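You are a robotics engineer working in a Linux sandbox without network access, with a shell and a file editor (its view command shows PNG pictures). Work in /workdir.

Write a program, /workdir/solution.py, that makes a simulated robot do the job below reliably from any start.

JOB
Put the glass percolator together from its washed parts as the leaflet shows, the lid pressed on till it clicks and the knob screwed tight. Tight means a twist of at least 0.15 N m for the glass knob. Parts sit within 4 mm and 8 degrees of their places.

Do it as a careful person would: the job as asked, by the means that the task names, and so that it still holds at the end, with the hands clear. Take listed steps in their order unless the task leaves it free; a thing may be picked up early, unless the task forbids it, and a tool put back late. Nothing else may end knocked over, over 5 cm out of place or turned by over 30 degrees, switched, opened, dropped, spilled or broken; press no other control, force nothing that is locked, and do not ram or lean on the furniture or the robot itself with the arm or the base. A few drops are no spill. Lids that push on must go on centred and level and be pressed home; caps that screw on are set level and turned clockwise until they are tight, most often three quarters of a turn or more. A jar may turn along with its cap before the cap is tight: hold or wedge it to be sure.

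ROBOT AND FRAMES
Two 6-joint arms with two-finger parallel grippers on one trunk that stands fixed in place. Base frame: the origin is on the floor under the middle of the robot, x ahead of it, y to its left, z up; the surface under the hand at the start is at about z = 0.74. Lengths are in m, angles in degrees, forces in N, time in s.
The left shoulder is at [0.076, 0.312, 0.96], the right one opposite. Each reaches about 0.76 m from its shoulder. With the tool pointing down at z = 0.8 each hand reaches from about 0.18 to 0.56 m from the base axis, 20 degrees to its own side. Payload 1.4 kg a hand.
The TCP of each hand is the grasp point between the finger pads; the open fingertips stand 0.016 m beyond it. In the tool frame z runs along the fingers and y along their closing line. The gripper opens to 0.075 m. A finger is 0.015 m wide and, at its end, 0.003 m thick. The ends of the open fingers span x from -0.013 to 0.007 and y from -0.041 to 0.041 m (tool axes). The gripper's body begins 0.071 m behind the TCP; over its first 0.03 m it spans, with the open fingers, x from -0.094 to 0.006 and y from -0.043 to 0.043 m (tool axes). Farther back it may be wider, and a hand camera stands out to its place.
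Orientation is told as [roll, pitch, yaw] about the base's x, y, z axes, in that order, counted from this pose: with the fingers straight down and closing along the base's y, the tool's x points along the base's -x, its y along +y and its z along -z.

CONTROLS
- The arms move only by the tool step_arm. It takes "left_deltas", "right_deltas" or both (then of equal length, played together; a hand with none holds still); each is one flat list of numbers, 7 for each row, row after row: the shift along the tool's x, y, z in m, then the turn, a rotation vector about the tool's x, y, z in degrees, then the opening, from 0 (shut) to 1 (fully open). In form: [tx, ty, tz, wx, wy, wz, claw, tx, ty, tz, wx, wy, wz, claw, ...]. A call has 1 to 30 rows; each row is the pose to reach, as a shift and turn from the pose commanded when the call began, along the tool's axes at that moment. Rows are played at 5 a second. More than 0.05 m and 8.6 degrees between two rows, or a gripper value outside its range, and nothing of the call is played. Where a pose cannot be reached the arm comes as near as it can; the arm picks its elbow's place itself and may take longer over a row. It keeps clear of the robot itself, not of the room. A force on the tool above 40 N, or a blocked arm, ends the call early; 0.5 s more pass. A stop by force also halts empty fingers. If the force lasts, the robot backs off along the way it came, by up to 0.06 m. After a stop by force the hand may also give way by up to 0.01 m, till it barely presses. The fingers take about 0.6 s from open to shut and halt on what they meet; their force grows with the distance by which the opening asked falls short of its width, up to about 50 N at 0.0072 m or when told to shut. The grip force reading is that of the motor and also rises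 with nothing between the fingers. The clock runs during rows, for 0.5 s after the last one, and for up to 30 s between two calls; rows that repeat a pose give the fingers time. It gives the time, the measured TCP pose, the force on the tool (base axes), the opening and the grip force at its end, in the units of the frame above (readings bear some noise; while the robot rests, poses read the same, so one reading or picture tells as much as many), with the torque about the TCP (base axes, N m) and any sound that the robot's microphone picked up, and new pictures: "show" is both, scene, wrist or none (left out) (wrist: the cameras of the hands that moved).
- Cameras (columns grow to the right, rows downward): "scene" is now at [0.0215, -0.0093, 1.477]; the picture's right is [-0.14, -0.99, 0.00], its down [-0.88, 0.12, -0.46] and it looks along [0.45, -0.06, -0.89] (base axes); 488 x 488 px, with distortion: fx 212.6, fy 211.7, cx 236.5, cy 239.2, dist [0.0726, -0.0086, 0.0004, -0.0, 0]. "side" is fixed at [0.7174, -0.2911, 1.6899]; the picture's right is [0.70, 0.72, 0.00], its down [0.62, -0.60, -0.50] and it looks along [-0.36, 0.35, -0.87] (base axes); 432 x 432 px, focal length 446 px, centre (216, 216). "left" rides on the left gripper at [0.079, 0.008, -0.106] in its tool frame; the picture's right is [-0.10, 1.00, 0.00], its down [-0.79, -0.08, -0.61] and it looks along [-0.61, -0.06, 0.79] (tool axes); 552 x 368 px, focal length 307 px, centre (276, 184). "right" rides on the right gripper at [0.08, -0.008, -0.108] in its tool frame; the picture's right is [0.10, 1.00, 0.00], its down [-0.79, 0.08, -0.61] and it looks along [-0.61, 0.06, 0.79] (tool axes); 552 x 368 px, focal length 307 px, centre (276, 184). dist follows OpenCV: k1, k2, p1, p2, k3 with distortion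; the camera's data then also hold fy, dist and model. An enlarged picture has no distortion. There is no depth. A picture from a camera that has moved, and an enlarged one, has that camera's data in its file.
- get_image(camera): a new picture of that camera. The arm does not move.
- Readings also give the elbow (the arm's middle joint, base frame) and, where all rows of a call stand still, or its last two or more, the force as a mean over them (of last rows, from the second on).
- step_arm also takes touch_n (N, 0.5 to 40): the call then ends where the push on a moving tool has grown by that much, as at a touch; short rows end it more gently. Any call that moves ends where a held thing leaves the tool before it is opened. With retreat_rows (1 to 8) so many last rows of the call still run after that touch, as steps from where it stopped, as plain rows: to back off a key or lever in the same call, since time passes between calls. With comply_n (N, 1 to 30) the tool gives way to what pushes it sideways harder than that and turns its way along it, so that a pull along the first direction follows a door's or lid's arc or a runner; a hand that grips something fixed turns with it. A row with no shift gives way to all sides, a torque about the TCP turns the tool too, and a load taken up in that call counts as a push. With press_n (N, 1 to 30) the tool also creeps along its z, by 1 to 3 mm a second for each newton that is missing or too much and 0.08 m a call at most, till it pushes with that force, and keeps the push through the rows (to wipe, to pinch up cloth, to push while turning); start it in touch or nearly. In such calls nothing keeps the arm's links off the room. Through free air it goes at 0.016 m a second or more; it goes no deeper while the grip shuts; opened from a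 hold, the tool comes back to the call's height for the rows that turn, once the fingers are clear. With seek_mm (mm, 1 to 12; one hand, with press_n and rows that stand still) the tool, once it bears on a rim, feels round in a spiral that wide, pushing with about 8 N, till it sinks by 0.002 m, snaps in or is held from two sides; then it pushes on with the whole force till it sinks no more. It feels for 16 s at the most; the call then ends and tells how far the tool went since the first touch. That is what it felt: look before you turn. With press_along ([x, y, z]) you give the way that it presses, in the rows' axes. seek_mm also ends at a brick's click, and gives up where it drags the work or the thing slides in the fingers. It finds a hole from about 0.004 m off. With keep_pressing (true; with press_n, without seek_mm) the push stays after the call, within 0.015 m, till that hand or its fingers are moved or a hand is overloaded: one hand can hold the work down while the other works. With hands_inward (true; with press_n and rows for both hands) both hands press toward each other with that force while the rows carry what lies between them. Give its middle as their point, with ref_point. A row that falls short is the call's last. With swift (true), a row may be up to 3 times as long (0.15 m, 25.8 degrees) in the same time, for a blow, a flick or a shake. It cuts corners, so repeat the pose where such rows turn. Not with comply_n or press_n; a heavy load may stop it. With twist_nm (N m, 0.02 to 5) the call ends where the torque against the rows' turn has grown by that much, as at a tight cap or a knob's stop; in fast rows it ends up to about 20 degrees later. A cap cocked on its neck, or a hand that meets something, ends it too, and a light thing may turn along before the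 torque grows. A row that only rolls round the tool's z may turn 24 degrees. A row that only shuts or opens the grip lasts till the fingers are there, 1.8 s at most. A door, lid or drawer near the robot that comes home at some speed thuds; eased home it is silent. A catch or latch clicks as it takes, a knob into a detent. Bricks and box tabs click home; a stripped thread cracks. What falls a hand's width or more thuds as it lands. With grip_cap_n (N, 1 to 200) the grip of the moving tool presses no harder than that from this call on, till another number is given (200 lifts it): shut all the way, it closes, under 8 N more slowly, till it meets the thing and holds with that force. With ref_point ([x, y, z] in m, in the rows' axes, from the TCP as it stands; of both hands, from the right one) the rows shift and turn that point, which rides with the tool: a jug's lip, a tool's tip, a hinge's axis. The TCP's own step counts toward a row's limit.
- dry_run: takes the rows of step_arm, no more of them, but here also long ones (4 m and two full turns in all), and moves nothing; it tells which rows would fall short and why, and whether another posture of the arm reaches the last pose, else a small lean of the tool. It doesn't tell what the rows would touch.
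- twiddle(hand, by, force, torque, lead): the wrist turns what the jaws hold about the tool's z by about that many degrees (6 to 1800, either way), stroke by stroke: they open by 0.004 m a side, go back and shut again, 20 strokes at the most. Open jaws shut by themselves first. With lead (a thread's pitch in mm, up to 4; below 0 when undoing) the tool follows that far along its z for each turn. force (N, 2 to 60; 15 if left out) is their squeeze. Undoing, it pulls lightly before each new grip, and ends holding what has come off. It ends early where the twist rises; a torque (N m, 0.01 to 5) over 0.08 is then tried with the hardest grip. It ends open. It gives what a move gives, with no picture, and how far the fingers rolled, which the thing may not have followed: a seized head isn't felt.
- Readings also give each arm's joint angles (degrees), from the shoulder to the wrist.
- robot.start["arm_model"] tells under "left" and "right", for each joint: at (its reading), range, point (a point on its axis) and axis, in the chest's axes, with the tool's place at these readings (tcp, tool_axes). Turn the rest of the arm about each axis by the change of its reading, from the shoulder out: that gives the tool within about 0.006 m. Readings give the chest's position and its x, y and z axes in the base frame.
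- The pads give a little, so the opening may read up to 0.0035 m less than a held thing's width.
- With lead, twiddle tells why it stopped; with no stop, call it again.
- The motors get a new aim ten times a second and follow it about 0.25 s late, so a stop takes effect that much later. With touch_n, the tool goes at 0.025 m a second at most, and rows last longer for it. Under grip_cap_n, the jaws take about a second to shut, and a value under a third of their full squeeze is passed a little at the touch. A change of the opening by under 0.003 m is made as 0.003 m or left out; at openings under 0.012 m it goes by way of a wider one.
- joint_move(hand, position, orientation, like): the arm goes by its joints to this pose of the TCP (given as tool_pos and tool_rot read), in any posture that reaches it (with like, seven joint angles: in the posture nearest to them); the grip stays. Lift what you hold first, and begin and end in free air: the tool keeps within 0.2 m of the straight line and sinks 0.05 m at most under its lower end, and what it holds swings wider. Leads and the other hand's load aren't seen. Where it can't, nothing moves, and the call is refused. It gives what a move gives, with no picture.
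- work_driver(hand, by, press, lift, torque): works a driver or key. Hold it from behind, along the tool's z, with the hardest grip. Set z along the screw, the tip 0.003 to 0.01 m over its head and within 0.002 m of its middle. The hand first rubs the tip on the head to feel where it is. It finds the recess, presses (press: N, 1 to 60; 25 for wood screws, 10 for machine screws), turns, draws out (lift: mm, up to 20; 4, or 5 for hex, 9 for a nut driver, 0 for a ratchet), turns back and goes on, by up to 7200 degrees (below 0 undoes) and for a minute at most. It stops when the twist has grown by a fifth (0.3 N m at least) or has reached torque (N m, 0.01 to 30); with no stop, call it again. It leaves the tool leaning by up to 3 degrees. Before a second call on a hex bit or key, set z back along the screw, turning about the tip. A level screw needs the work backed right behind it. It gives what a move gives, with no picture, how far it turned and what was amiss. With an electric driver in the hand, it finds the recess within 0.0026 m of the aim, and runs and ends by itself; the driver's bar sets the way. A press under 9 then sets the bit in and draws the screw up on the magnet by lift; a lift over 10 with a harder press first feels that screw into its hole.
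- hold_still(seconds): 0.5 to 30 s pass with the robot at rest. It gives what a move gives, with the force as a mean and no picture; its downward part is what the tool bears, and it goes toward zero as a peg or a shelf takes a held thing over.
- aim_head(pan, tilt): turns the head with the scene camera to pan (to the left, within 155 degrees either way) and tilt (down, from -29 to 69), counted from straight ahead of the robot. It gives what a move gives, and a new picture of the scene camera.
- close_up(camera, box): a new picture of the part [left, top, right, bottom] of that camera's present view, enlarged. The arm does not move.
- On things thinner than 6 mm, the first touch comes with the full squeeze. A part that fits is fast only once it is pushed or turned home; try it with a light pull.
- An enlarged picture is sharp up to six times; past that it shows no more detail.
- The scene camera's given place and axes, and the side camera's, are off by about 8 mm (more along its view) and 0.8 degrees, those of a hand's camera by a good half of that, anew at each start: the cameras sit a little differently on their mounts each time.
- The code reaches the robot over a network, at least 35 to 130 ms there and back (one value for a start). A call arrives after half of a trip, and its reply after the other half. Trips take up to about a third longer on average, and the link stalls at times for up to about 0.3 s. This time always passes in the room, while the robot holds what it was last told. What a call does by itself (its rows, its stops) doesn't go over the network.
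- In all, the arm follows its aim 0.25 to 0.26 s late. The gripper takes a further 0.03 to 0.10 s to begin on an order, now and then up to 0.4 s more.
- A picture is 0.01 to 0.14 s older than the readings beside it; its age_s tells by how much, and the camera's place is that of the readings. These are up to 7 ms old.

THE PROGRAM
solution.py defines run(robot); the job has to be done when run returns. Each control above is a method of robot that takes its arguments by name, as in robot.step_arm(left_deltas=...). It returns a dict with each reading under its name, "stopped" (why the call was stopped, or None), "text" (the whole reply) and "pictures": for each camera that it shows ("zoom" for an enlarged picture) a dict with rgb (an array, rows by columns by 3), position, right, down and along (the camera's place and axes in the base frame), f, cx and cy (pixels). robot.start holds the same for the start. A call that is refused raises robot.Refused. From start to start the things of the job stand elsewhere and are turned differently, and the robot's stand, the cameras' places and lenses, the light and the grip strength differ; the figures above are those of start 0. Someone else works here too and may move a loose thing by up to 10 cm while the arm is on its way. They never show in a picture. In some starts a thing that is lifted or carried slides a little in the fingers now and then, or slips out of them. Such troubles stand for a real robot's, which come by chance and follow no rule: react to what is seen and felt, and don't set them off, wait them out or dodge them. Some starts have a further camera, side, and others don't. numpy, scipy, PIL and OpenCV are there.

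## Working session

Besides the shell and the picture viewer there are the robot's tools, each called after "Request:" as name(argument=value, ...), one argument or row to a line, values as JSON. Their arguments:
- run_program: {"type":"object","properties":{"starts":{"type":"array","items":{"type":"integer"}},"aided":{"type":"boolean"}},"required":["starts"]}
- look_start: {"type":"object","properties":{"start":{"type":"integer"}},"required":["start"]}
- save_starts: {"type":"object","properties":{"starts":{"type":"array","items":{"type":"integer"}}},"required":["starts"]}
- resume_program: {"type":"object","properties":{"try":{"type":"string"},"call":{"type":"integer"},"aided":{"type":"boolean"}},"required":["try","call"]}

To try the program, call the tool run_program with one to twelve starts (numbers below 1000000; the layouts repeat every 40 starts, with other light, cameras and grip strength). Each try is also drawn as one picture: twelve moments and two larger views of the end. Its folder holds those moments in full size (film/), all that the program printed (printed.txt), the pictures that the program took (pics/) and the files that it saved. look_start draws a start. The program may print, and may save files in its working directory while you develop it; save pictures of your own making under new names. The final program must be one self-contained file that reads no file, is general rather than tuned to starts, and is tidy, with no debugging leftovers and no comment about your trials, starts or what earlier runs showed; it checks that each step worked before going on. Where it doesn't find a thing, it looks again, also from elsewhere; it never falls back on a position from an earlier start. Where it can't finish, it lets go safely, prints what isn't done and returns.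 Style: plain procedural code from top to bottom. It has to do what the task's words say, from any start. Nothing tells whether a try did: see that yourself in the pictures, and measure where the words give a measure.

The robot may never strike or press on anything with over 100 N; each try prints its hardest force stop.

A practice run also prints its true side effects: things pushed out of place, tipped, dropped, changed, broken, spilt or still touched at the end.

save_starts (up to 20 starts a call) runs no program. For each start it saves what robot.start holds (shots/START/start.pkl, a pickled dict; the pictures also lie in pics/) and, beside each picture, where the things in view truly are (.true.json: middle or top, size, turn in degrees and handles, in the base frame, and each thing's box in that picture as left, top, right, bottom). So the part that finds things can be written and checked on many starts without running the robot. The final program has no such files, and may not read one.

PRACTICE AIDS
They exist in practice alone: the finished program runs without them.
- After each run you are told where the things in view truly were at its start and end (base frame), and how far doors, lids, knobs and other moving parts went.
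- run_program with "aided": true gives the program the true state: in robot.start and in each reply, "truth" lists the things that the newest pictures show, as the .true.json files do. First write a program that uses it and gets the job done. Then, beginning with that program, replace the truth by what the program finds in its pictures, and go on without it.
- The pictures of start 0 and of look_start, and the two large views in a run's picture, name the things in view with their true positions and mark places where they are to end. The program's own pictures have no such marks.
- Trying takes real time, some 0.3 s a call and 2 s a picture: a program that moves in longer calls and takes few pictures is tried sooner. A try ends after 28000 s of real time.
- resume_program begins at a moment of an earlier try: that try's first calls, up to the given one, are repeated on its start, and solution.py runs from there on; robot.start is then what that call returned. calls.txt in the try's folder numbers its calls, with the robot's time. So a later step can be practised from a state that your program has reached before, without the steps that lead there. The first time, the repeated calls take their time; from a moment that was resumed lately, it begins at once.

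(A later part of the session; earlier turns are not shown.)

```bash
cd /workdir && wc -l src/*.py && cat src/a_head.py src/b_arm.py
```

```text
    87 src/a_head.py
   188 src/b_arm.py
   138 src/c_plan.py
   308 src/d_vision.py
    89 src/e_eye.py
   263 src/f_survey.py
   256 src/g_pick.py
   230 src/h_place.py
    99 src/i_knob.py
   111 src/j_route.py
   117 src/k_main.py
    62 src/x_collect.py
   129 src/x_dev.py
    62 src/x_survey.py
    11 src/x_t.py
    23 src/y_t.py
  2173 total
"""Put the glass percolator together.

The head camera finds the parts. Each part is then picked and set in its place under the eye of the hand's
own camera, which fits edge models of the parts to its pictures. Lengths are in m and angles in degrees,
except in the edge models, which are written in mm. Poses are 4 x 4 frames in the base frame; a part's own
frame has its origin in the middle of its underside and z along its axis.
"""
import cv2
import numpy as np
from scipy.spatial import ConvexHull
from scipy.spatial.transform import Rotation

TABLE = 0.74
UP = np.array([0.0, 0.0, 1.0])
DOWN = np.diag([-1.0, 1.0, -1.0])
HANDS = ("left", "right")
FULL_GAP = 0.075

POT, STEM, SPRING, COLLAR = "percolator pot", "pump stem", "basket spring", "brass collar"
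BASKET, FILTER, PLATE, LID = "coffee basket", "mesh filter", "spreader plate", "pot lid"
RING, KNOB = "sealing ring", "glass knob"
ORDER = (STEM, SPRING, COLLAR, BASKET, FILTER, PLATE, LID, RING, KNOB)

# Outer radius and height of each part.
SIZE = {POT: (0.046, 0.133), STEM: (0.028, 0.142), SPRING: (0.007, 0.018), COLLAR: (0.010, 0.009),
        BASKET: (0.030, 0.036), FILTER: (0.0265, 0.020), PLATE: (0.030, 0.015), LID: (0.046, 0.032),
        RING: (0.020, 0.004), KNOB: (0.019, 0.028)}


class Trouble(Exception):
    """A step did not work out."""


# ---------------------------------------------------------------- geometry

def unit(v):
    return v / np.linalg.norm(v, axis=-1, keepdims=True)


def turn(vector):
    return Rotation.from_rotvec(vector).as_matrix()


def turn_of(rot):
    return Rotation.from_matrix(rot).as_rotvec()


def frame(rot, pos):
    out = np.zeros(np.broadcast_shapes(np.shape(rot)[:-2], np.shape(pos)[:-1]) + (4, 4))
    out[..., :3, :3], out[..., :3, 3], out[..., 3, 3] = rot, pos, 1
    return out


def upright(pos):
    return frame(np.eye(3), pos)


def shifted(pose, by):
    return frame(pose[..., :3, :3], pose[..., :3, 3] + by)


def carry(pose, points):
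    return points @ np.swapaxes(pose[..., :3, :3], -1, -2) + (pose[:3, 3] if pose.ndim == 2 else pose[..., None, :3, 3])


def swing(a, b):
    """The smallest rotation that takes direction a to direction b."""
    cross = np.cross(a, b)
    return turn(unit(cross + 1e-12) * np.arctan2(np.linalg.norm(cross), a @ b))


def angle_between(a, b):
    return np.degrees(np.arctan2(np.linalg.norm(np.cross(a, b)), a @ b))


def attitude(yaw, pitch, roll=0.0):
    angles = np.stack(np.broadcast_arrays(roll, pitch, yaw), -1)
    return Rotation.from_euler("xyz", angles.reshape(-1, 3), degrees=True).as_matrix().reshape(angles.shape + (3,)) @ DOWN


def heading(v):
    return np.degrees(np.arctan2(v[..., 1], v[..., 0]))


def level(yaw):
    return np.stack([np.cos(np.radians(yaw)), np.sin(np.radians(yaw)), 0.0 * yaw], -1)


# ---------------------------------------------------------------- the arms

JOINTS = [0, 1, 3, 4, 5, 6]
FRICTION = np.array([0.52, 1.6, 1.0, 1.3, 1.15, 0.92])
STIFFNESS = np.radians([80.0, 80, 80, 10, 10, 10])


def new_arm(robot, hand):
    """The state of one arm. q is what its motors read; error is how far its joints (degrees) and its base
    (degrees about x and y, mm) truly lie from what they read, and doubt is the covariance of that."""
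    start = robot.start
    given = {key: np.array(value, float) for key, value in start["arm_model"][hand].items()}
    arm = {"robot": robot, "hand": hand, "at": given["at"][JOINTS], "limits": given["range"][JOINTS].T,
           "axis": unit(given["axis"][JOINTS]), "point": given["point"][JOINTS],
           "tool": frame(Rotation.from_matrix(given["tool_axes"].T).as_matrix(), given["tcp"]),
           "chest": upright(start["chest position"]), "drift": np.eye(4), "error": np.zeros(11),
           "sag": np.zeros(6), "friction": FRICTION.copy(), "kick": np.array([FRICTION, FRICTION]),
           "gap": FULL_GAP, "held": None, "heard": "", "blocked": False}
    arm["base"] = carry(arm["chest"], arm["point"][0])
    note_reading(arm, start)
    arm["aim"] = arm["q"]
    return arm


def forward(arm, q):
    """For joint angles (any number of sets): the tool's pose, and each joint's axis and a point on it."""
    angles = np.radians(q - arm["at"])[..., None, None]
    pose = np.broadcast_to(arm["drift"] @ arm["chest"], np.shape(q)[:-1] + (4, 4))
    axes, points = [], []
    for j, (axis, point) in enumerate(zip(arm["axis"], arm["point"])):
        axes.append(pose[..., :3, :3] @ axis)
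        points.append(pose[..., :3, :3] @ point + pose[..., :3, 3])
        k = np.cross(np.eye(3), axis)
        rot = np.eye(3) + np.sin(angles[..., j, :, :]) * k + (1 - np.cos(angles[..., j, :, :])) * (k @ k)
        pose = pose @ frame(rot, point - rot @ point)
    return pose @ arm["tool"], np.stack(axes, -2), np.stack(points, -2)


def jacobian(axes, points, at):
    """Shift of the point (m) and turn (rad) for a degree of each joint."""
    return np.radians(np.swapaxes(np.concatenate([np.cross(axes, at[..., None, :] - points), axes], -1), -1, -2))


def inverse(arm, goal, seed=None, margin=3.0):
    """Joint angles for tool poses, and by how much (m) each is missed."""
    low, high = arm["limits"] + [[margin], [-margin]]
    low[2], high[2] = 14.0, 150.0
    if seed is None:
        seed = np.zeros(goal.shape[:-2] + (6,)) + [0, 45, 85, 30, 90, 0]
        seed[..., 0] = heading(goal[..., :3, 3] - arm["base"]) * arm["axis"][0, 2]
    q = np.clip(seed + np.zeros(goal.shape[:-2] + (6,)), low, high)
    weight = np.array([1, 1, 1, 0.3, 0.3, 0.3])
    for _ in range(30):
        pose, axes, points = forward(arm, q)
        spin = turn_of((goal[..., :3, :3] @ np.swapaxes(pose[..., :3, :3], -1, -2)).reshape(-1, 3, 3))
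        error = np.concatenate([goal[..., :3, 3] - pose[..., :3, 3], spin.reshape(q.shape[:-1] + (3,))], -1) * weight
        if np.abs(error).max() < 1e-5:
            break
        jac = jacobian(axes, points, pose[..., :3, 3]) * weight[:, None]
        for _ in range(2):
            back = np.swapaxes(jac, -1, -2)
            step = np.linalg.solve(back @ jac + 2e-8 * np.eye(6), back @ error[..., None])[..., 0]
            jac = jac * ~((q <= low) & (step < 0) | (q >= high) & (step > 0))[..., None, :]
        q = np.clip(q + step / np.maximum(1, np.abs(step).max(-1, keepdims=True) / 25), low, high)
    return q, np.linalg.norm(error, axis=-1)


def note_reading(arm, reply):
    hand = arm["hand"]
    q = np.array(reply[hand + "_joint angles"])[JOINTS]
    pose, axes, points = forward(arm, q)
    jac = jacobian(axes, points, pose[:3, 3])[:3]
    rounding = carry(arm["drift"], np.array(reply[hand + "_tool_pos"])) - pose[:3, 3]
    arm["q"] = q + jac.T @ np.linalg.solve(jac @ jac.T + 1e-6 * np.eye(3), rounding)
    arm["opening"], arm["force"] = reply[hand + "_finger_gap"], np.array(reply[hand + "_contact_force"])
    arm["reply"] = reply


def joints(arm):
    return arm["q"] + arm["error"][:6]


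def tool_pose(arm):
    return forward(arm, joints(arm))[0]


def send(arm, aims, gap=None, **options):
    """Play motor aims, one to a row."""
    arm["gap"] = arm["gap"] if gap is None else gap
    aims = np.clip(aims, arm["limits"][0] + 0.3, arm["limits"][1] - 0.3)
    poses = [forward(arm, arm["aim"])[0]]
    for pose in forward(arm, aims)[0]:
        shift, spin = pose[:3, 3] - poses[-1][:3, 3], turn_of(pose[:3, :3] @ poses[-1][:3, :3].T)
        count = int(max(np.linalg.norm(shift) / 0.045, np.degrees(np.linalg.norm(spin)) / 8)) + 1
        poses += [frame(turn(-spin * k / count) @ pose[:3, :3], pose[:3, 3] - shift * k / count) for k in range(count)][::-1]
    arm["aim"] = aims[-1]
    for first in range(0, len(poses) - 1, 30):
        steps = np.linalg.inv(poses[first]) @ np.array(poses[first + 1:first + 31])
        claw = np.full(len(steps), min(arm["gap"] / FULL_GAP, 1.0))
        rows = np.c_[steps[:, :3, 3], np.degrees(turn_of(steps[:, :3, :3])), claw]
        reply = arm["robot"].step_arm(**{arm["hand"] + "_deltas": rows.ravel().tolist()}, **options)
        arm["heard"] += " " + (reply.get("heard") or "")
        for each in (arm, arm["other"]):
            note_reading(each, reply)
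        if reply["stopped"] or "out of reach" in reply["text"]:
            for each in (arm, arm["other"]) if reply["stopped"] else (arm,):
                each["aim"] = each["q"]
            arm["blocked"] |= not reply["stopped"]
            raise Trouble("the %s arm stopped: %s" % (arm["hand"], reply["stopped"] or "out of reach"))


def take_up_aim(arm):
    """After a row that fell short, where the motors are aimed is not known. A move by the joints sets it afresh."""
    robot, hand, reply = arm["robot"], arm["hand"], arm["reply"]
    arm["blocked"] = False
    try:
        reply = robot.joint_move(hand=hand, position=reply[hand + "_tool_pos"], orientation=reply[hand + "_tool_rot"],
                                 like=reply[hand + "_joint angles"])
    except robot.Refused:
        return
    arm["aim"] = arm["q"]
    note_reading(arm, reply)


def glide(arm, path, gap=None, pace=1.0, free=True):
    """Go through these joint angles. Each motor is aimed ahead by as much as its friction holds it back,
    which is learnt from the moves that end in free air."""
    path = np.vstack([joints(arm), path]) - arm["error"][:6]
    fine = np.vstack([np.linspace(a, b, 12, endpoint=False) for a, b in zip(path, path[1:])] + [path[-1]])
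    poses = forward(arm, fine)[0]
    spin = np.degrees(np.linalg.norm(turn_of(poses[1:, :3, :3] @ np.swapaxes(poses[:-1, :3, :3], 1, 2)), axis=1))
    shift = np.linalg.norm(np.diff(poses[:, :3, 3], axis=0), axis=1)
    length = np.r_[0, np.cumsum(np.max([shift / 0.022, spin / 4.0, np.abs(np.diff(fine, axis=0)).max(1) / 5], 0) + 1e-9)]
    share = np.linspace(0, 1, int(length[-1] / pace) + 3)
    share -= 0.08 * np.sin(2 * np.pi * share) - 0.12 * share * (1 - share)
    rows = np.array([np.interp(share * length[-1], length, column) for column in fine.T]).T
    way, aims = np.zeros(6), []
    for before, row in zip(rows, rows[1:]):
        way = np.clip(way + (row - before) / 0.25, -1, 1)
        aims.append(row + arm["sag"] + way * arm["friction"])
    send(arm, aims + [aims[-1]] * 2 + [rows[-1] + arm["sag"]], gap)
    moved = np.abs(rows[-1] - rows[max(0, len(rows) - 4)]) > 0.8
    short = np.clip(rows[-1] - arm["q"], -0.6, 0.6) * moved * free
    arm["sag"] += 0.2 * short
    arm["friction"] = np.clip(arm["friction"] + 0.2 * short * way, 0.5 * FRICTION, 2 * FRICTION)


def set_gap(arm, gap, **options):
    send(arm, [arm["q"] + arm["sag"]] * 3, gap, **options)


def way_to(arm, point, goal, used):
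    """By how much these three joints have to turn to bring a point that rides with the tool to the goal."""
    step = np.zeros(6)
    for _ in range(2):
        pose, axes, points = forward(arm, joints(arm) + step)
        at = carry(pose, point)
        step[used] += np.linalg.solve(jacobian(axes, points, at)[:3, used], goal - at)
    return step


def creep(arm, step, tolerance):
    """Turn the joints by small angles, with short kicks against their friction, till each is within its tolerance."""
    goal = arm["q"] + step
    for _ in range(10):
        before, want = arm["q"], np.abs(goal - arm["q"])
        way = np.sign(goal - before) * (want > tolerance)
        if not way.any():
            break
        side = (way > 0).astype(int), np.arange(6)
        rest = np.where(way == 0, goal, before) + arm["sag"]
        send(arm, [rest + way * (arm["kick"][side] + 1.2 * want)] * 2 + [rest + way * want])
        short = np.abs(way) * want - (arm["q"] - before) * way
        arm["kick"][side] += np.clip(0.5 * short + 0.06 * FRICTION * (short > 0.75 * want), -0.15, 0.25)
        arm["kick"] = np.clip(arm["kick"], 0.4 * FRICTION, 2.2 * FRICTION)


def strain(arm, q, point, force, torque=(0, 0, 0)):
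    """How far the motors have to be aimed beyond q for the tool to exert this force and torque at a point of its own."""
    pose, axes, points = forward(arm, q)
    return np.r_[force, torque] @ np.degrees(jacobian(axes, points, carry(pose, point))) / STIFFNESS


def press(arm, point, force):
    """Push straight down with a point of the tool."""
    aim = arm["q"] + arm["sag"] + strain(arm, joints(arm), point, -force * UP)
    send(arm, list(np.linspace(arm["aim"], aim, 4)[1:]) + [aim] * 2)
```

```bash
cd /workdir && cat src/c_plan.py src/d_vision.py
```

```text
# ---------------------------------------------------------------- keeping clear

# Balls (x, y, z, radius in mm, tool frame) that fill one finger, y counted from its pad, and the hand.
FINGER_BALLS = np.array([[-10, 2, 12, 4], [-3, 2, 12, 4], [3, 2, 12, 4], [0, 4, 0, 7], [-10, 4, 0, 7], [-19, 4, 0, 7],
                         [-3, 7, -18, 10], [-18, 7, -18, 10], [-33, 7, -18, 10], [-8, 11, -42, 14], [-32, 11, -42, 14],
                         [-56, 11, -42, 14], [-82, 12, -55, 13]]) / 1000
HAND_BALLS = np.array([[x, y, -82, 25] for x in (-73, -44, -15) for y in (-25, 25)]
                      + [[-44, 0, -120, 35], [-44, 0, -160, 35], [10, 0, -110, 12], [45, 0, -110, 12], [83, 0, -116, 22]]) / 1000
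PLATFORM = np.array([[-0.2, -0.43, 0.798], [0.155, 0.43, 0.848]])
BOARD = np.array([[-0.085, -0.032, 0], [0.085, 0.032, 0.014]])


def body_balls(arm, q, gap, held=None):
    """Centres and radii of the balls that fill the hand, what it holds, and the arm from the elbow on."""
    pose, _, points = forward(arm, q)
    finger = FINGER_BALLS + [0, gap / 2, 0, 0]
    own = np.vstack([finger, finger * [1, -1, 1, 1], HAND_BALLS] + ([] if held is None else [held]))
    wrist, elbow, bend = carry(pose, np.array([[-0.044, 0, -0.165]]))[..., 0, :], points[..., 2, :], points[..., 3, :]
    links = [wrist + (points[..., 4, :] - wrist) * share for share in (0, 0.9, 1.8)]
    links += [bend + (elbow - bend) * share for share in (0, 0.25, 0.5, 0.75)]
    return np.concatenate([carry(pose, own[:, :3]), np.stack(links, -2)], -2), np.r_[own[:, 3], np.full(len(links), 0.04)]


def part_balls(name, pose):
    """Balls that fill a part at this pose."""
    radius, height = SIZE[name]
    size = min(height / 2, radius, 0.008)
    rim = [[*(level(a)[:2] * (radius - size)), size, size] for a in range(0, 360, 30)]
    balls = np.array(rim + [[0, 0, z, size] for z in np.arange(size, height, 0.015)])
    return np.c_[carry(pose, balls[:, :3]), balls[:, 3]]


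def posts(world, skip=()):
    """What stands on the table, as upright cylinders: x, y, radius and the height of the top."""
    out = [[0.0, 0.0, 0.0, 0.0]]
    for name, pose in world["parts"].items():
        radius, height = SIZE[name][0], SIZE[name][1] + (name == POT) * (0.045 if LID in world["stack"] else 0.015)
        if name in skip:
            continue
        if name == STEM and pose[2, 2] > 0.9:
            out += [[*pose[:2, 3], 0.008, pose[2, 3] + height], [*pose[:2, 3], radius, pose[2, 3] + 0.015]]
        else:
            ends = carry(pose, np.outer(np.linspace(0, height, 5), UP))
            out += [[x, y, radius, z + radius * np.hypot(*pose[:2, 2])] for x, y, z in ends[0 if pose[2, 2] < 0.9 else 4:]]
    if POT in world["parts"]:
        pot = world["parts"][POT]
        for reach, radius, top in ((0.06, 0.012, 0.122), (0.082, 0.014, 0.122), (-0.06, 0.014, 0.135)):
            out.append([*carry(pot, np.array([reach, 0, 0]))[:2], radius, TABLE + top])
    return np.array(out)


def box_distance(points, low, high):
    beyond = np.maximum(low - points, points - high)
    return np.linalg.norm(np.maximum(beyond, 0), axis=-1) + np.minimum(beyond.max(-1), 0)


def post_distance(points, stand):
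    aside = np.linalg.norm(points[..., None, :2] - stand[:, :2], axis=-1) - stand[:, 2]
    above = points[..., None, 2] - stand[:, 3]
    return (np.hypot(np.maximum(aside, 0), np.maximum(above, 0)) + np.minimum(np.maximum(aside, above), 0)).min(-1)


def clearance(world, arm, q, gap, held=None, skip=(), mind_other=False):
    """For each set of joint angles the least distance to the things on the table and to the robot itself."""
    centres, radii = body_balls(arm, q, gap, held)
    other, own = arm["other"], carry(np.linalg.inv(arm["drift"]), centres)
    trunk = np.array([[0, 0, 0.05, 1.6], [*arm["base"][:2], 0.047, 1.01], [*other["base"][:2], 0.05, 1.25]])
    room = np.minimum(post_distance(own, trunk), box_distance(own, *PLATFORM)) - world["margin"]
    room = np.minimum(room, post_distance(centres, posts(world, skip)))
    for pose, low, high in world["boxes"]:
        room = np.minimum(room, box_distance(carry(np.linalg.inv(pose), centres), low, high))
    # The table is no hindrance to the fingers and what they hold.
    rest = np.r_[np.zeros(2 * len(FINGER_BALLS)), np.ones(len(HAND_BALLS)), np.zeros(0 if held is None else len(held)), np.ones(7)]
    room = np.minimum(room, centres[..., 2] - TABLE + 0.04 * (1 - rest))
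    if world["board"] is not None:
        on_board = any(world["parts"][name][2, 3] > TABLE + 0.01 for name in skip if name in world["parts"])
        above = box_distance(carry(np.linalg.inv(world["board"]), centres), *BOARD)
        room = np.minimum(room, above + 0.04 * (1 - rest) * on_board)
    if mind_other:
        far, far_radii = (x[2 * len(FINGER_BALLS) - 1:] for x in body_balls(other, joints(other), other["gap"]))
        room = np.minimum(room, (np.linalg.norm(centres[..., None, :] - far, axis=-1) - far_radii - 0.02).min(-1))
    return (room - radii).min(-1)


def crowding(room):
    """The cost of having only so much room."""
    return np.where(room > -0.004, (np.maximum(0.02 - room, 0) / 0.008) ** 2, np.inf)


def load(arm):
    return None if arm["held"] is None else part_balls(arm["held"], arm["grasp"])


def raised(arm, q, heights, reaches):
    """Postures above this one: at each height, and drawn in to each reach."""
    pose = forward(arm, q)[0]
    out = pose[:3, 3] - arm["base"]
    goals = [frame(pose[:3, :3], np.r_[arm["base"][:2] + out[:2] * min(1, reach / np.hypot(*out[:2])), max(z, pose[2, 3])])
             for z in heights for reach in reaches]
    return inverse(arm, np.array(goals), q)[0]


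def travel(world, arm, goal, gap=None, skip=()):
    """Move to these joint angles by the shortest of some ways that keeps clear of everything."""
    gap = arm["gap"] if gap is None else gap
    width = arm["opening"] if arm["held"] else max(gap, arm["opening"])
    start = joints(arm)
    heights, reaches = (0.82, 0.87, 0.92, 0.97, 1.02, 1.06), (0.8, 0.42, 0.3)
    ups, downs = raised(arm, start, heights, reaches), raised(arm, goal, heights, reaches)
    ways = [[start, start, goal, goal]] + [[start, a, b, goal] for a, b in zip(ups, downs)]
    ways += [[start, a, goal, goal] for a in ups] + [[start, start, b, goal] for b in downs]
    ways = np.array(ways)
    samples = np.concatenate([np.linspace(ways[:, k], ways[:, k + 1], n) for k, n in enumerate((8, 24, 8))])
    tips = forward(arm, samples)[0][..., :3, 3]
    length = np.linalg.norm(np.diff(tips, axis=0), axis=-1).sum(0)
    best, best_cost = None, np.inf
    for k in np.argsort(length):
        if length[k] > best_cost:
            break
        room = clearance(world, arm, samples[:, k], width, load(arm), skip, True)
        ends = [room[i] + 0.25 * np.linalg.norm(tips[:, k] - tips[i, k], axis=1) for i in (0, -1)]
        lack = np.maximum(np.minimum(np.minimum(*ends), 0.035) - room, 0).max()
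        if length[k] + 40 * lack < best_cost:
            best, best_cost, best_lack = ways[k], length[k] + 40 * lack, lack
    if best_lack > 0.025:
        raise Trouble("there is no clear way for the %s arm" % arm["hand"])
    glide(arm, best[1:], gap)


def park(world, arm):
    """Fold the arm away to its own side, out of the head camera's view."""
    side = 1 if arm["hand"] == "left" else -1
    goal = frame(attitude(75 * side, 0), np.r_[(arm["base"] + 0.2 * level(75 * side))[:2], 0.99])
    q = inverse(arm, goal)[0]
    if np.abs(q - joints(arm)).max() > 8:
        travel(world, arm, q)


# ---------------------------------------------------------------- edge models in pictures

def prepare(shot, camera=None):
    """A picture with its gradients. The camera's frame is the picture's own unless one is given."""
    rgb = shot["rgb"].astype(np.float32)
    red, green, blue = np.moveaxis(rgb, 2, 0)
    lab = cv2.GaussianBlur(np.dstack([rgb.mean(2), (red - blue) * 0.6, (red + blue - 2 * green) * 0.35]), (0, 0), 0.8)
    gx, gy = cv2.Sobel(lab, -1, 1, 0, scale=0.125), cv2.Sobel(lab, -1, 0, 1, scale=0.125)
    return {"rgb": shot["rgb"], "lab": lab, "gx": gx, "gy": gy, "free": np.ones(lab.shape[:2], bool),
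            "grain": float(np.median(np.sqrt((gx[::3, ::3] ** 2 + gy[::3, ::3] ** 2).sum(2)))),
            "camera": camera_of(shot) if camera is None else camera,
            "f": shot["f"], "centre": np.array([shot["cx"], shot["cy"]]) - 0.5}


def camera_of(shot):
    return frame(Rotation.from_matrix(np.c_[shot["right"], shot["down"], shot["along"]]).as_matrix(), shot["position"])


def project(pic, points):
    x = (points - pic["camera"][:3, 3]) @ pic["camera"][:3, :3]
    return pic["centre"] + pic["f"] * x[..., :2] / np.maximum(x[..., 2:], 1e-3), x[..., 2]


def ray(pic, uv):
    x = (np.asarray(uv, float) - pic["centre"]) / pic["f"]
    return np.concatenate([x, np.ones_like(x[..., :1])], -1) @ pic["camera"][:3, :3].T


def onto_plane(pic, uv, z):
    eye, way = pic["camera"][:3, 3], ray(pic, uv)
    return eye + way * (z - eye[2]) / np.minimum(way[..., 2:], -1e-3)


def edge_offsets(pic, uv, normal, reach):
    """For each point the offset along its normal to the best edge nearby, and that edge's strength (0 to 1)."""
    s = np.arange(-np.ceil(reach) - 1, np.ceil(reach) + 1.01, 0.5 if reach < 8 else 1.0)
    tangent = np.c_[-normal[:, 1], normal[:, 0]]
    across, sideways = 0, 0
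    for shift in (-1.5, 0, 1.5):
        xy = ((uv + shift * tangent)[:, None] + s[:, None] * normal[:, None]).astype(np.float32)
        gx, gy = (cv2.remap(pic[k], xy, None, cv2.INTER_LINEAR) for k in ("gx", "gy"))
        across = across + (gx * normal[:, :1, None] + gy * normal[:, 1:, None]) / 3
        sideways = sideways + (gx * tangent[:, :1, None] + gy * tangent[:, 1:, None]) / 3
    g = np.linalg.norm(across, axis=2)
    clean = np.maximum(g ** 2 - 6 * (sideways ** 2).sum(2), 0)
    strength = (clean / (g ** 2 + (1.5 * pic["grain"] + 0.8) ** 2))[:, 1:-1]
    peak = (g[:, 1:-1] >= g[:, :-2]) & (g[:, 1:-1] > g[:, 2:])
    merit = peak * strength * g[:, 1:-1] ** 0.3 * np.exp(-(s[1:-1] / reach) ** 2 * 1.5)
    k, i = merit.argmax(1), np.arange(len(uv))
    a, b, c = g[i, k], g[i, k + 1], g[i, k + 2]
    fine = np.clip(0.5 * (a - c) / np.minimum(a - 2 * b + c, -1e-6), -0.5, 0.5)
    return s[k + 1] + fine * (s[1] - s[0]), np.where(merit[i, k] > 0, strength[i, k], 0)


NEAR, FAR = 1, -1


def circle(r, z, half=0, bulge=0.0):
    """A round edge, or its near or far half. With a bulge it is the outline of a rounded edge of that radius
    round this circle: the outer outline, or below zero the inner one."""
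    a = np.linspace(0, 2 * np.pi, 8 * int(4.5 + r / 5), endpoint=False)
    return np.column_stack(np.broadcast_arrays(r * np.cos(a), r * np.sin(a), z, -np.sin(a), np.cos(a), 0, bulge, half))


def flanks(r, low, high):
    """The two outlines of a cylinder."""
    z = np.linspace(low, high, 7 + 2 * int((high - low) / 8))[1:-1]
    return np.vstack([np.column_stack(np.broadcast_arrays(0, 0, z, 0, 0, 1, side, 0)) for side in (r, -r)])


def wire(points, radius):
    """The two outlines of a bent wire."""
    along = unit(np.gradient(points, axis=0))
    return np.vstack([np.column_stack([points, along, np.full(len(points), side), np.zeros(len(points))])
                      for side in (radius, -radius)])


def coil(r, turns, heights, radius):
    t = np.linspace(turns[0], turns[-1], 180)
    return wire(np.c_[r * np.cos(2 * np.pi * t), r * np.sin(2 * np.pi * t), np.interp(t, turns, heights)], radius)


def model(profile, *edges):
    """Edges, and the profile (r, z, r, z, ...) of a solid of revolution just inside them that hides what is behind."""
    e = np.vstack(edges)
    return {"at": e[:, :3] / 1000, "along": e[:, 3:6], "bulge": e[:, 6] / 1000, "half": e[:, 7],
            "profile": np.reshape(profile, (-1, 2)) / 1000}


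MODELS = {
    POT: model([45.6, 106, 45.6, 116], circle(44.61, 132), circle(41.89, 131.2), circle(45.83, 117.9, NEAR),
               circle(45.83, 104.6, NEAR), circle(44.11, 117.7, FAR), circle(44.11, 103.7, FAR), flanks(44.96, 8, 100)),
    STEM: model([0, 0.3, 27.5, 0.3, 27.5, 3.6, 7, 13, 3.6, 13, 3.6, 55.6, 7.2, 55.6, 7.2, 57, 3.6, 57, 3.6, 140.2, 2, 141.9, 0, 141.9],
                circle(27.9, 3.9, FAR), circle(27.9, 4.25, NEAR), flanks(3.88, 16, 54), flanks(3.88, 60, 139),
                circle(3.88, 140.45), circle(2.19, 142.1), circle(7.52, 57.3)),
    SPRING: model([], coil(5.82, [0, 0.72, 5.3, 6.02], [0.8, 0.85, 17.35, 17.4], 0.63)),
    COLLAR: model([4.8, 0.3, 9.3, 0.3, 9.3, 8.6, 5.6, 8.6, 4.8, 0.3], circle(8.86, 8.11, FAR, 1.02), circle(8.86, 1.02, NEAR, 1.02),
                  flanks(9.88, 1, 8), circle(5.43, 9.1, NEAR), circle(4.58, 7.98, FAR), circle(9.9, 8.4, NEAR)),
    BASKET: model([5, 0.3, 29, 0.3, 29.5, 2, 29.5, 35.6, 28.2, 35.6, 28.2, 2, 5.9, 2, 5.9, 35.5, 5, 35.5, 5, 0.3],
                  circle(29.93, 35.9), circle(27.86, 35.9), circle(28.55, 1.38, NEAR, 1.38), flanks(29.93, 2, 34),
                  circle(6.18, 35.85), circle(4.52, 35.85), flanks(6.18, 10, 34)),
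    FILTER: model([7.5, 0.3, 26, 0.3, 26, 1.2, 10, 1.2, 10, 18.6, 7.5, 18.6, 7.5, 0.3],
                  circle(26.4, 1.57, FAR), circle(26.4, 1.39, NEAR), circle(9.65, 18.6, FAR, 0.71), flanks(10.36, 3, 19),
                  circle(7.03, 19.72, NEAR), circle(7.1, 19.52, FAR), circle(10.36, 1.84, NEAR)),
    PLATE: model([5, 0.3, 29, 0.3, 29, 1.5, 8.4, 1.5, 8.4, 13.5, 7.5, 14.5, 5, 14.5, 5, 0.3],
                 circle(29.47, 1.83), circle(6.87, 13.5, FAR, 1.96), flanks(8.83, 3, 14), circle(4.55, 14.9),
                 circle(8.17, 15, NEAR), circle(8.83, 1.83, NEAR)),
    LID: model([40, 0.3, 40, 7.3, 45.5, 7.3, 45.5, 9.6, 19, 17.9, 13.7, 17.9, 13.7, 31.5, 12.2, 31.5, 12.2, 15],
               circle(45.86, 9.87), circle(45.86, 7.02, NEAR), circle(14, 31.86), circle(11.85, 31.86),
               flanks(14, 20, 31), circle(14, 18.17, NEAR)),
    RING: model([16.1, 0.6, 19.4, 0.6, 19.4, 2.7, 16.1, 2.7, 16.1, 0.6], circle(19.05, 2.49, FAR, 0.85),
                circle(19.05, 0.85, NEAR, 0.85), circle(16.36, 2.54, NEAR, -0.8), circle(16.36, 0.8, FAR, -0.8)),
    KNOB: model([0, 0.3, 18.6, 0.3, 18.6, 17.4, 16.8, 22.7, 10, 27.6, 0, 27.6], circle(19.02, 17.62), circle(17.07, 22.98),
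                circle(9.97, 28.03), circle(18.72, 0.3, NEAR, 0.3), flanks(19.02, 1, 17)),
}


def behind_solid(profile, points, eye):
    """Which points a solid of revolution hides from the eye (all in the solid's frame)."""
    way = unit(eye - points)
    rise = np.where(np.abs(way[:, 2:]) < 1e-4, 1e-4, way[:, 2:])
    r0, z0 = profile[:-1].T
    dr, dz = np.diff(profile, axis=0).T
    t0, dt = (z0 - points[:, 2:]) / rise, dz / rise
    ax, ay = points[:, :1] + way[:, :1] * t0, points[:, 1:2] + way[:, 1:2] * t0
    bx, by = way[:, :1] * dt, way[:, 1:2] * dt
    a, b, c = bx * bx + by * by - dr * dr, ax * bx + ay * by - r0 * dr, ax * ax + ay * ay - r0 * r0
    root = b * b - a * c
    out = np.zeros(len(points), bool)
    for sign in (-1, 1):
        s = (-b + sign * np.sqrt(np.maximum(root, 0))) / np.where(a == 0, 1e-18, a)
        out |= ((root > 1e-9 * b * b) & (s >= 0) & (s <= 1) & (t0 + s * dt > 0.0005)).any(1)
    return out


def behind_hull(planes, points, eye, margin=0.0004):
    """Which points a convex body, given by its planes, hides from the eye."""
    here, there = points @ planes[:, :3].T + planes[:, 3] - margin, planes[:, :3] @ eye + planes[:, 3] - margin
    cut = here / np.where(here == there, 1e-12, here - there)
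    enter = np.where(here > 0, np.where(there > 0, np.inf, cut), 0).max(1)
    return enter < np.where((there > 0) & (here <= 0), cut, 1).min(1)


def outline(m, pose, pic):
    """The model's edge points in the base frame, their pixels, their normals there, and which can be seen."""
    camera = pic["camera"][:3, 3]
    eye = (camera - pose[:3, 3]) @ pose[:3, :3]
    t, bulge = m["along"], m["bulge"][:, None]
    v = eye - m["at"]
    v = v - t * (v * t).sum(1, keepdims=True)
    lean = np.minimum(np.abs(bulge) / np.linalg.norm(v, axis=1, keepdims=True), 1)
    local = m["at"] + bulge * np.sqrt(1 - lean ** 2) * np.cross(t, unit(v)) + np.abs(bulge) * lean * unit(v)
    points = carry(pose, local)
    uv, depth = project(pic, points)
    d = unit(project(pic, points + 1e-5 * t @ pose[:3, :3].T)[0] - uv + 1e-12)
    seen = (depth > 0.02) & (m["half"] * ((eye - m["at"]) * m["at"])[:, :2].sum(1) >= 0)
    seen &= ~behind_solid(m["profile"], local, eye)
    if not len(m["profile"]):
        # A bare wire: its nearer runs hide the farther ones.
        spine, near = project(pic, carry(pose, m["at"][:len(uv) // 2]))
        width = 1.25 * m["bulge"][0] * pic["f"] / near
        seen &= ~((((uv[:, None] - spine) ** 2).sum(2) < width ** 2) & (near < depth[:, None] - 0.0008)).any(1)
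    return points, uv, np.c_[d[:, 1], -d[:, 0]], seen


def in_view(pic, points, uv):
    """Which points lie in the picture and behind nothing that is known to be in the way."""
    camera = pic["camera"][:3, 3]
    seen = (uv > 2).all(1) & (uv < np.array(pic["free"].shape[::-1]) - 3).all(1)
    for planes in pic.get("hulls", ()):
        seen &= ~behind_hull(planes, points, camera)
    for profile, pose in pic.get("solids", ()):
        back = np.linalg.inv(pose)
        seen &= ~behind_solid(profile, carry(back, points), carry(back, camera))
    return seen


def fit(m, pose, pics, slack=(0.02, 0.02, 0.02, 6, 6, 0.01), prior=None, reaches=(6, 5, 4, 3, 2.5, 2, 2)):
    """Pull the model's pose onto the edges in the pictures. Slack is how far it may stray from the prior along the
    base's axes and about its own. Gives the pose, the share of its edges that was found, and the covariance."""
    prior = pose if prior is None else prior
    stiff = np.diag(1 / np.square(np.r_[slack[:3], np.radians(slack[3:])]))
    stiff[3:, 3:] = prior[:3, :3] @ stiff[3:, 3:] @ prior[:3, :3].T
    score, info = 0.0, stiff
    for reach in reaches:
        rows, offsets, strengths, total = [], [], [], 0
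        for pic in pics:
            points, uv, normal, seen = outline(m, pose, pic)
            total += seen.sum()
            seen &= in_view(pic, points, uv)
            if seen.sum() < 8:
                continue
            points, uv, normal = points[seen], uv[seen], normal[seen]
            offset, strength = edge_offsets(pic, uv, normal, reach)
            pull = np.c_[pic["f"] * normal, -((uv - pic["centre"]) * normal).sum(1)] @ pic["camera"][:3, :3].T
            pull /= project(pic, points)[1][:, None]
            rows.append(np.c_[pull, np.cross(points - pose[:3, 3], pull)])
            offsets.append(offset)
            strengths.append(strength)
        if not rows:
            return pose, 0.0, np.linalg.inv(stiff)
        rows, offsets, strengths = np.vstack(rows), np.concatenate(offsets), np.concatenate(strengths)
        off = np.r_[pose[:3, 3] - prior[:3, 3], turn_of(pose[:3, :3] @ prior[:3, :3].T)]
        step = np.zeros(6)
        for width in np.geomspace(reach * 0.6, 0.45 + 0.1 * reach, 5):
            weight = 0.5 * strengths / (1 + ((offsets - rows @ step) / width) ** 2) ** 2
            info = rows.T @ (rows * weight[:, None]) + stiff
            step = np.linalg.solve(info, rows.T @ (weight * offsets) - stiff @ off)
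        score = np.sum(strengths / (1 + (offsets - rows @ step) ** 4)) / max(len(rows), 0.3 * total)
        pose = frame(turn(step[3:]) @ pose[:3, :3], pose[:3, 3] + step[:3])
    return pose, score, np.linalg.inv(info)


def polish(m, found, pics, slack, prior):
    """Fit again from poses that look much alike, to get out of a fit to the wrong one of two close edges."""
    pivot = m["at"].mean(0)
    radius = np.linalg.norm(m["at"] - pivot, axis=1).mean()
    for _ in range(3):
        pose = found[0]
        middle = carry(pose, pivot)
        sight = middle - pics[0]["camera"][:3, 3]
        pixel = np.linalg.norm(sight) / pics[0]["f"]
        across = unit(np.cross(sight, pose[:3, 2]))
        guesses = []
        for sign in (-1, 1):
            rot = turn(across * sign * min(4 * pixel / radius, np.radians(slack[3])))
            guesses += [frame(rot @ pose[:3, :3], middle + rot @ (pose[:3, 3] - middle)),
                        shifted(pose, sight * sign * 3 * pixel / radius), shifted(pose, pose[:3, 2] * sign * 5 * pixel)]
        best = max((fit(m, guess, pics, slack, prior, (4, 3, 2, 2)) for guess in guesses), key=lambda x: x[1])
        if best[1] < found[1] + 0.02:
            break
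        found = best
    return found


def edge_field(pic, blur):
    """How strong the edges are, by doubled direction, as two channels."""
    if ("field", blur) not in pic:
        gx, gy = pic["gx"], pic["gy"]
        xx, yy, xy = ((a * b).sum(2) for a, b in ((gx, gx), (gy, gy), (gx, gy)))
        field = np.dstack([xx - yy, 2 * xy]) / (xx + yy + (2 * pic["grain"] + 1) ** 2)[..., None]
        pic["field", blur] = cv2.GaussianBlur(field * pic["free"][..., None], (0, 0), blur)
    return pic["field", blur]


def slide(m, pose, pic, window, blur=1.6, count=3):
    """Slide the model's outline over the picture by up to so many pixels: the best shifts, with their scores."""
    _, uv, normal, seen = outline(m, pose, pic)
    seen &= (uv > -window).all(1) & (uv < np.array(pic["free"].shape[::-1]) + window).all(1)
    if seen.sum() < 8:
        return []
    uv, normal = np.rint(uv[seen]).astype(int), normal[seen]
    low, high = uv.min(0), uv.max(0)
    stamp = np.zeros((high[1] - low[1] + 1, high[0] - low[0] + 1, 2), np.float32)
    np.add.at(stamp, (uv[:, 1] - low[1], uv[:, 0] - low[0]), np.c_[normal[:, 0] ** 2 - normal[:, 1] ** 2, 2 * normal.prod(1)])
    shift = np.float32([[1, 0, window - low[0]], [0, 1, window - low[1]]])
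    size = stamp.shape[1] + 2 * window, stamp.shape[0] + 2 * window
    area = cv2.warpAffine(edge_field(pic, blur), shift, size, flags=cv2.INTER_NEAREST)
    match = cv2.matchTemplate(area, stamp, cv2.TM_CCORR) / len(uv)
    v, u = np.nonzero(match >= cv2.dilate(match, np.ones((7, 7))))
    return [(match[v[k], u[k]], np.array([u[k], v[k]]) - window) for k in np.argsort(-match[v, u])[:count]]


def locate(m, poses, pic, aside=0.03, deep=0.02, tries=4, tilt=6.0, spin=0.01):
    """Search across and along the line of sight round each of the expected poses, then fit the best finds."""
    eye, found = pic["camera"][:3, 3], []
    for pose in poses:
        middle = carry(pose, m["at"].mean(0))
        z = project(pic, middle)[1]
        size = np.ptp(m["at"], axis=0).max() * pic["f"] / z
        for dz in np.linspace(-deep, deep, 1 + 2 * int(deep / z * size / 7 + 0.6)) if deep / z * size > 2.8 else [0]:
            guess = shifted(pose, (middle - eye) * dz / z)
            for score, shift in slide(m, guess, pic, int(np.clip(aside * pic["f"] / z, 2, 250))):
                found.append((score, shifted(guess, pic["camera"][:3, :2] @ shift * (z + dz) / pic["f"])))
    found.sort(key=lambda x: -x[0])
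    slack = (0.01, 0.01, 0.01, tilt, tilt, spin)
    fits = [(fit(m, guess, [pic], slack), guess) for _, guess in found[:tries]]
    best, guess = max(fits, key=lambda x: x[0][1], default=((poses[0], 0.0, None), None))
    if best[1] < 0.15:
        return best
    return polish(m, best, [pic], slack, frame(swing(best[0][:3, 2], guess[:3, 2]) @ best[0][:3, :3], best[0][:3, 3]))


# One finger's corners (x, distance from its pad, z in mm): its outline as its camera sees it, and its two bodies.
FINGER_OUTLINE = np.array([[-45.5, 1.64, -29.1], [-9.2, -0.22, 13.06], [4.39, 0.18, 15.85], [4.39, 2.85, 15.04],
                           [4.64, 7.59, -12.16], [4.88, 24.15, -52.24]])
FINGER_WAIST = [[4.6, 0.5, -12.2], [4.6, 7.6, -12.2], [-31, 0.9, -12.2], [-31, 7.6, -12.2]]
FINGER_BODIES = (FINGER_WAIST + [[4.4, 0, 15.9], [4.4, 2.9, 15.1], [-10, 0, 14], [-10, 2.9, 14]],
                 FINGER_WAIST + [[5, 3, -64], [5, 25, -52], [6, 25, -64], [-73, 2.5, -64], [-73, 25, -64]])
RAILS = [[x, y, z] for x in (-94, 7) for y in (-62, 62) for z in (-62.5, -90)]


def both_fingers(corners, gap):
    return [(np.array(corners) + [0, gap * 500, 0]) * [1, side, 1] for side in (1, -1)]


def hand_picture(shot, tool, mount, gap):
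    """A hand camera's picture, with the hand's own shape marked as being in the way."""
    pic = prepare(shot, tool @ mount)
    bodies = [carry(tool, np.array(c) / 1000) for c in [RAILS] + [f for b in FINGER_BODIES for f in both_fingers(b, gap)]]
    pic["hulls"] = [ConvexHull(corners).equations for corners in bodies]
    covered = np.zeros(pic["free"].shape, np.uint8)
    for corners in bodies:
        cv2.fillConvexPoly(covered, cv2.convexHull(np.rint(project(pic, corners)[0]).astype(np.int32)), 1)
    pic["free"] = cv2.dilate(covered, np.ones((7, 7))) == 0
    return pic
```

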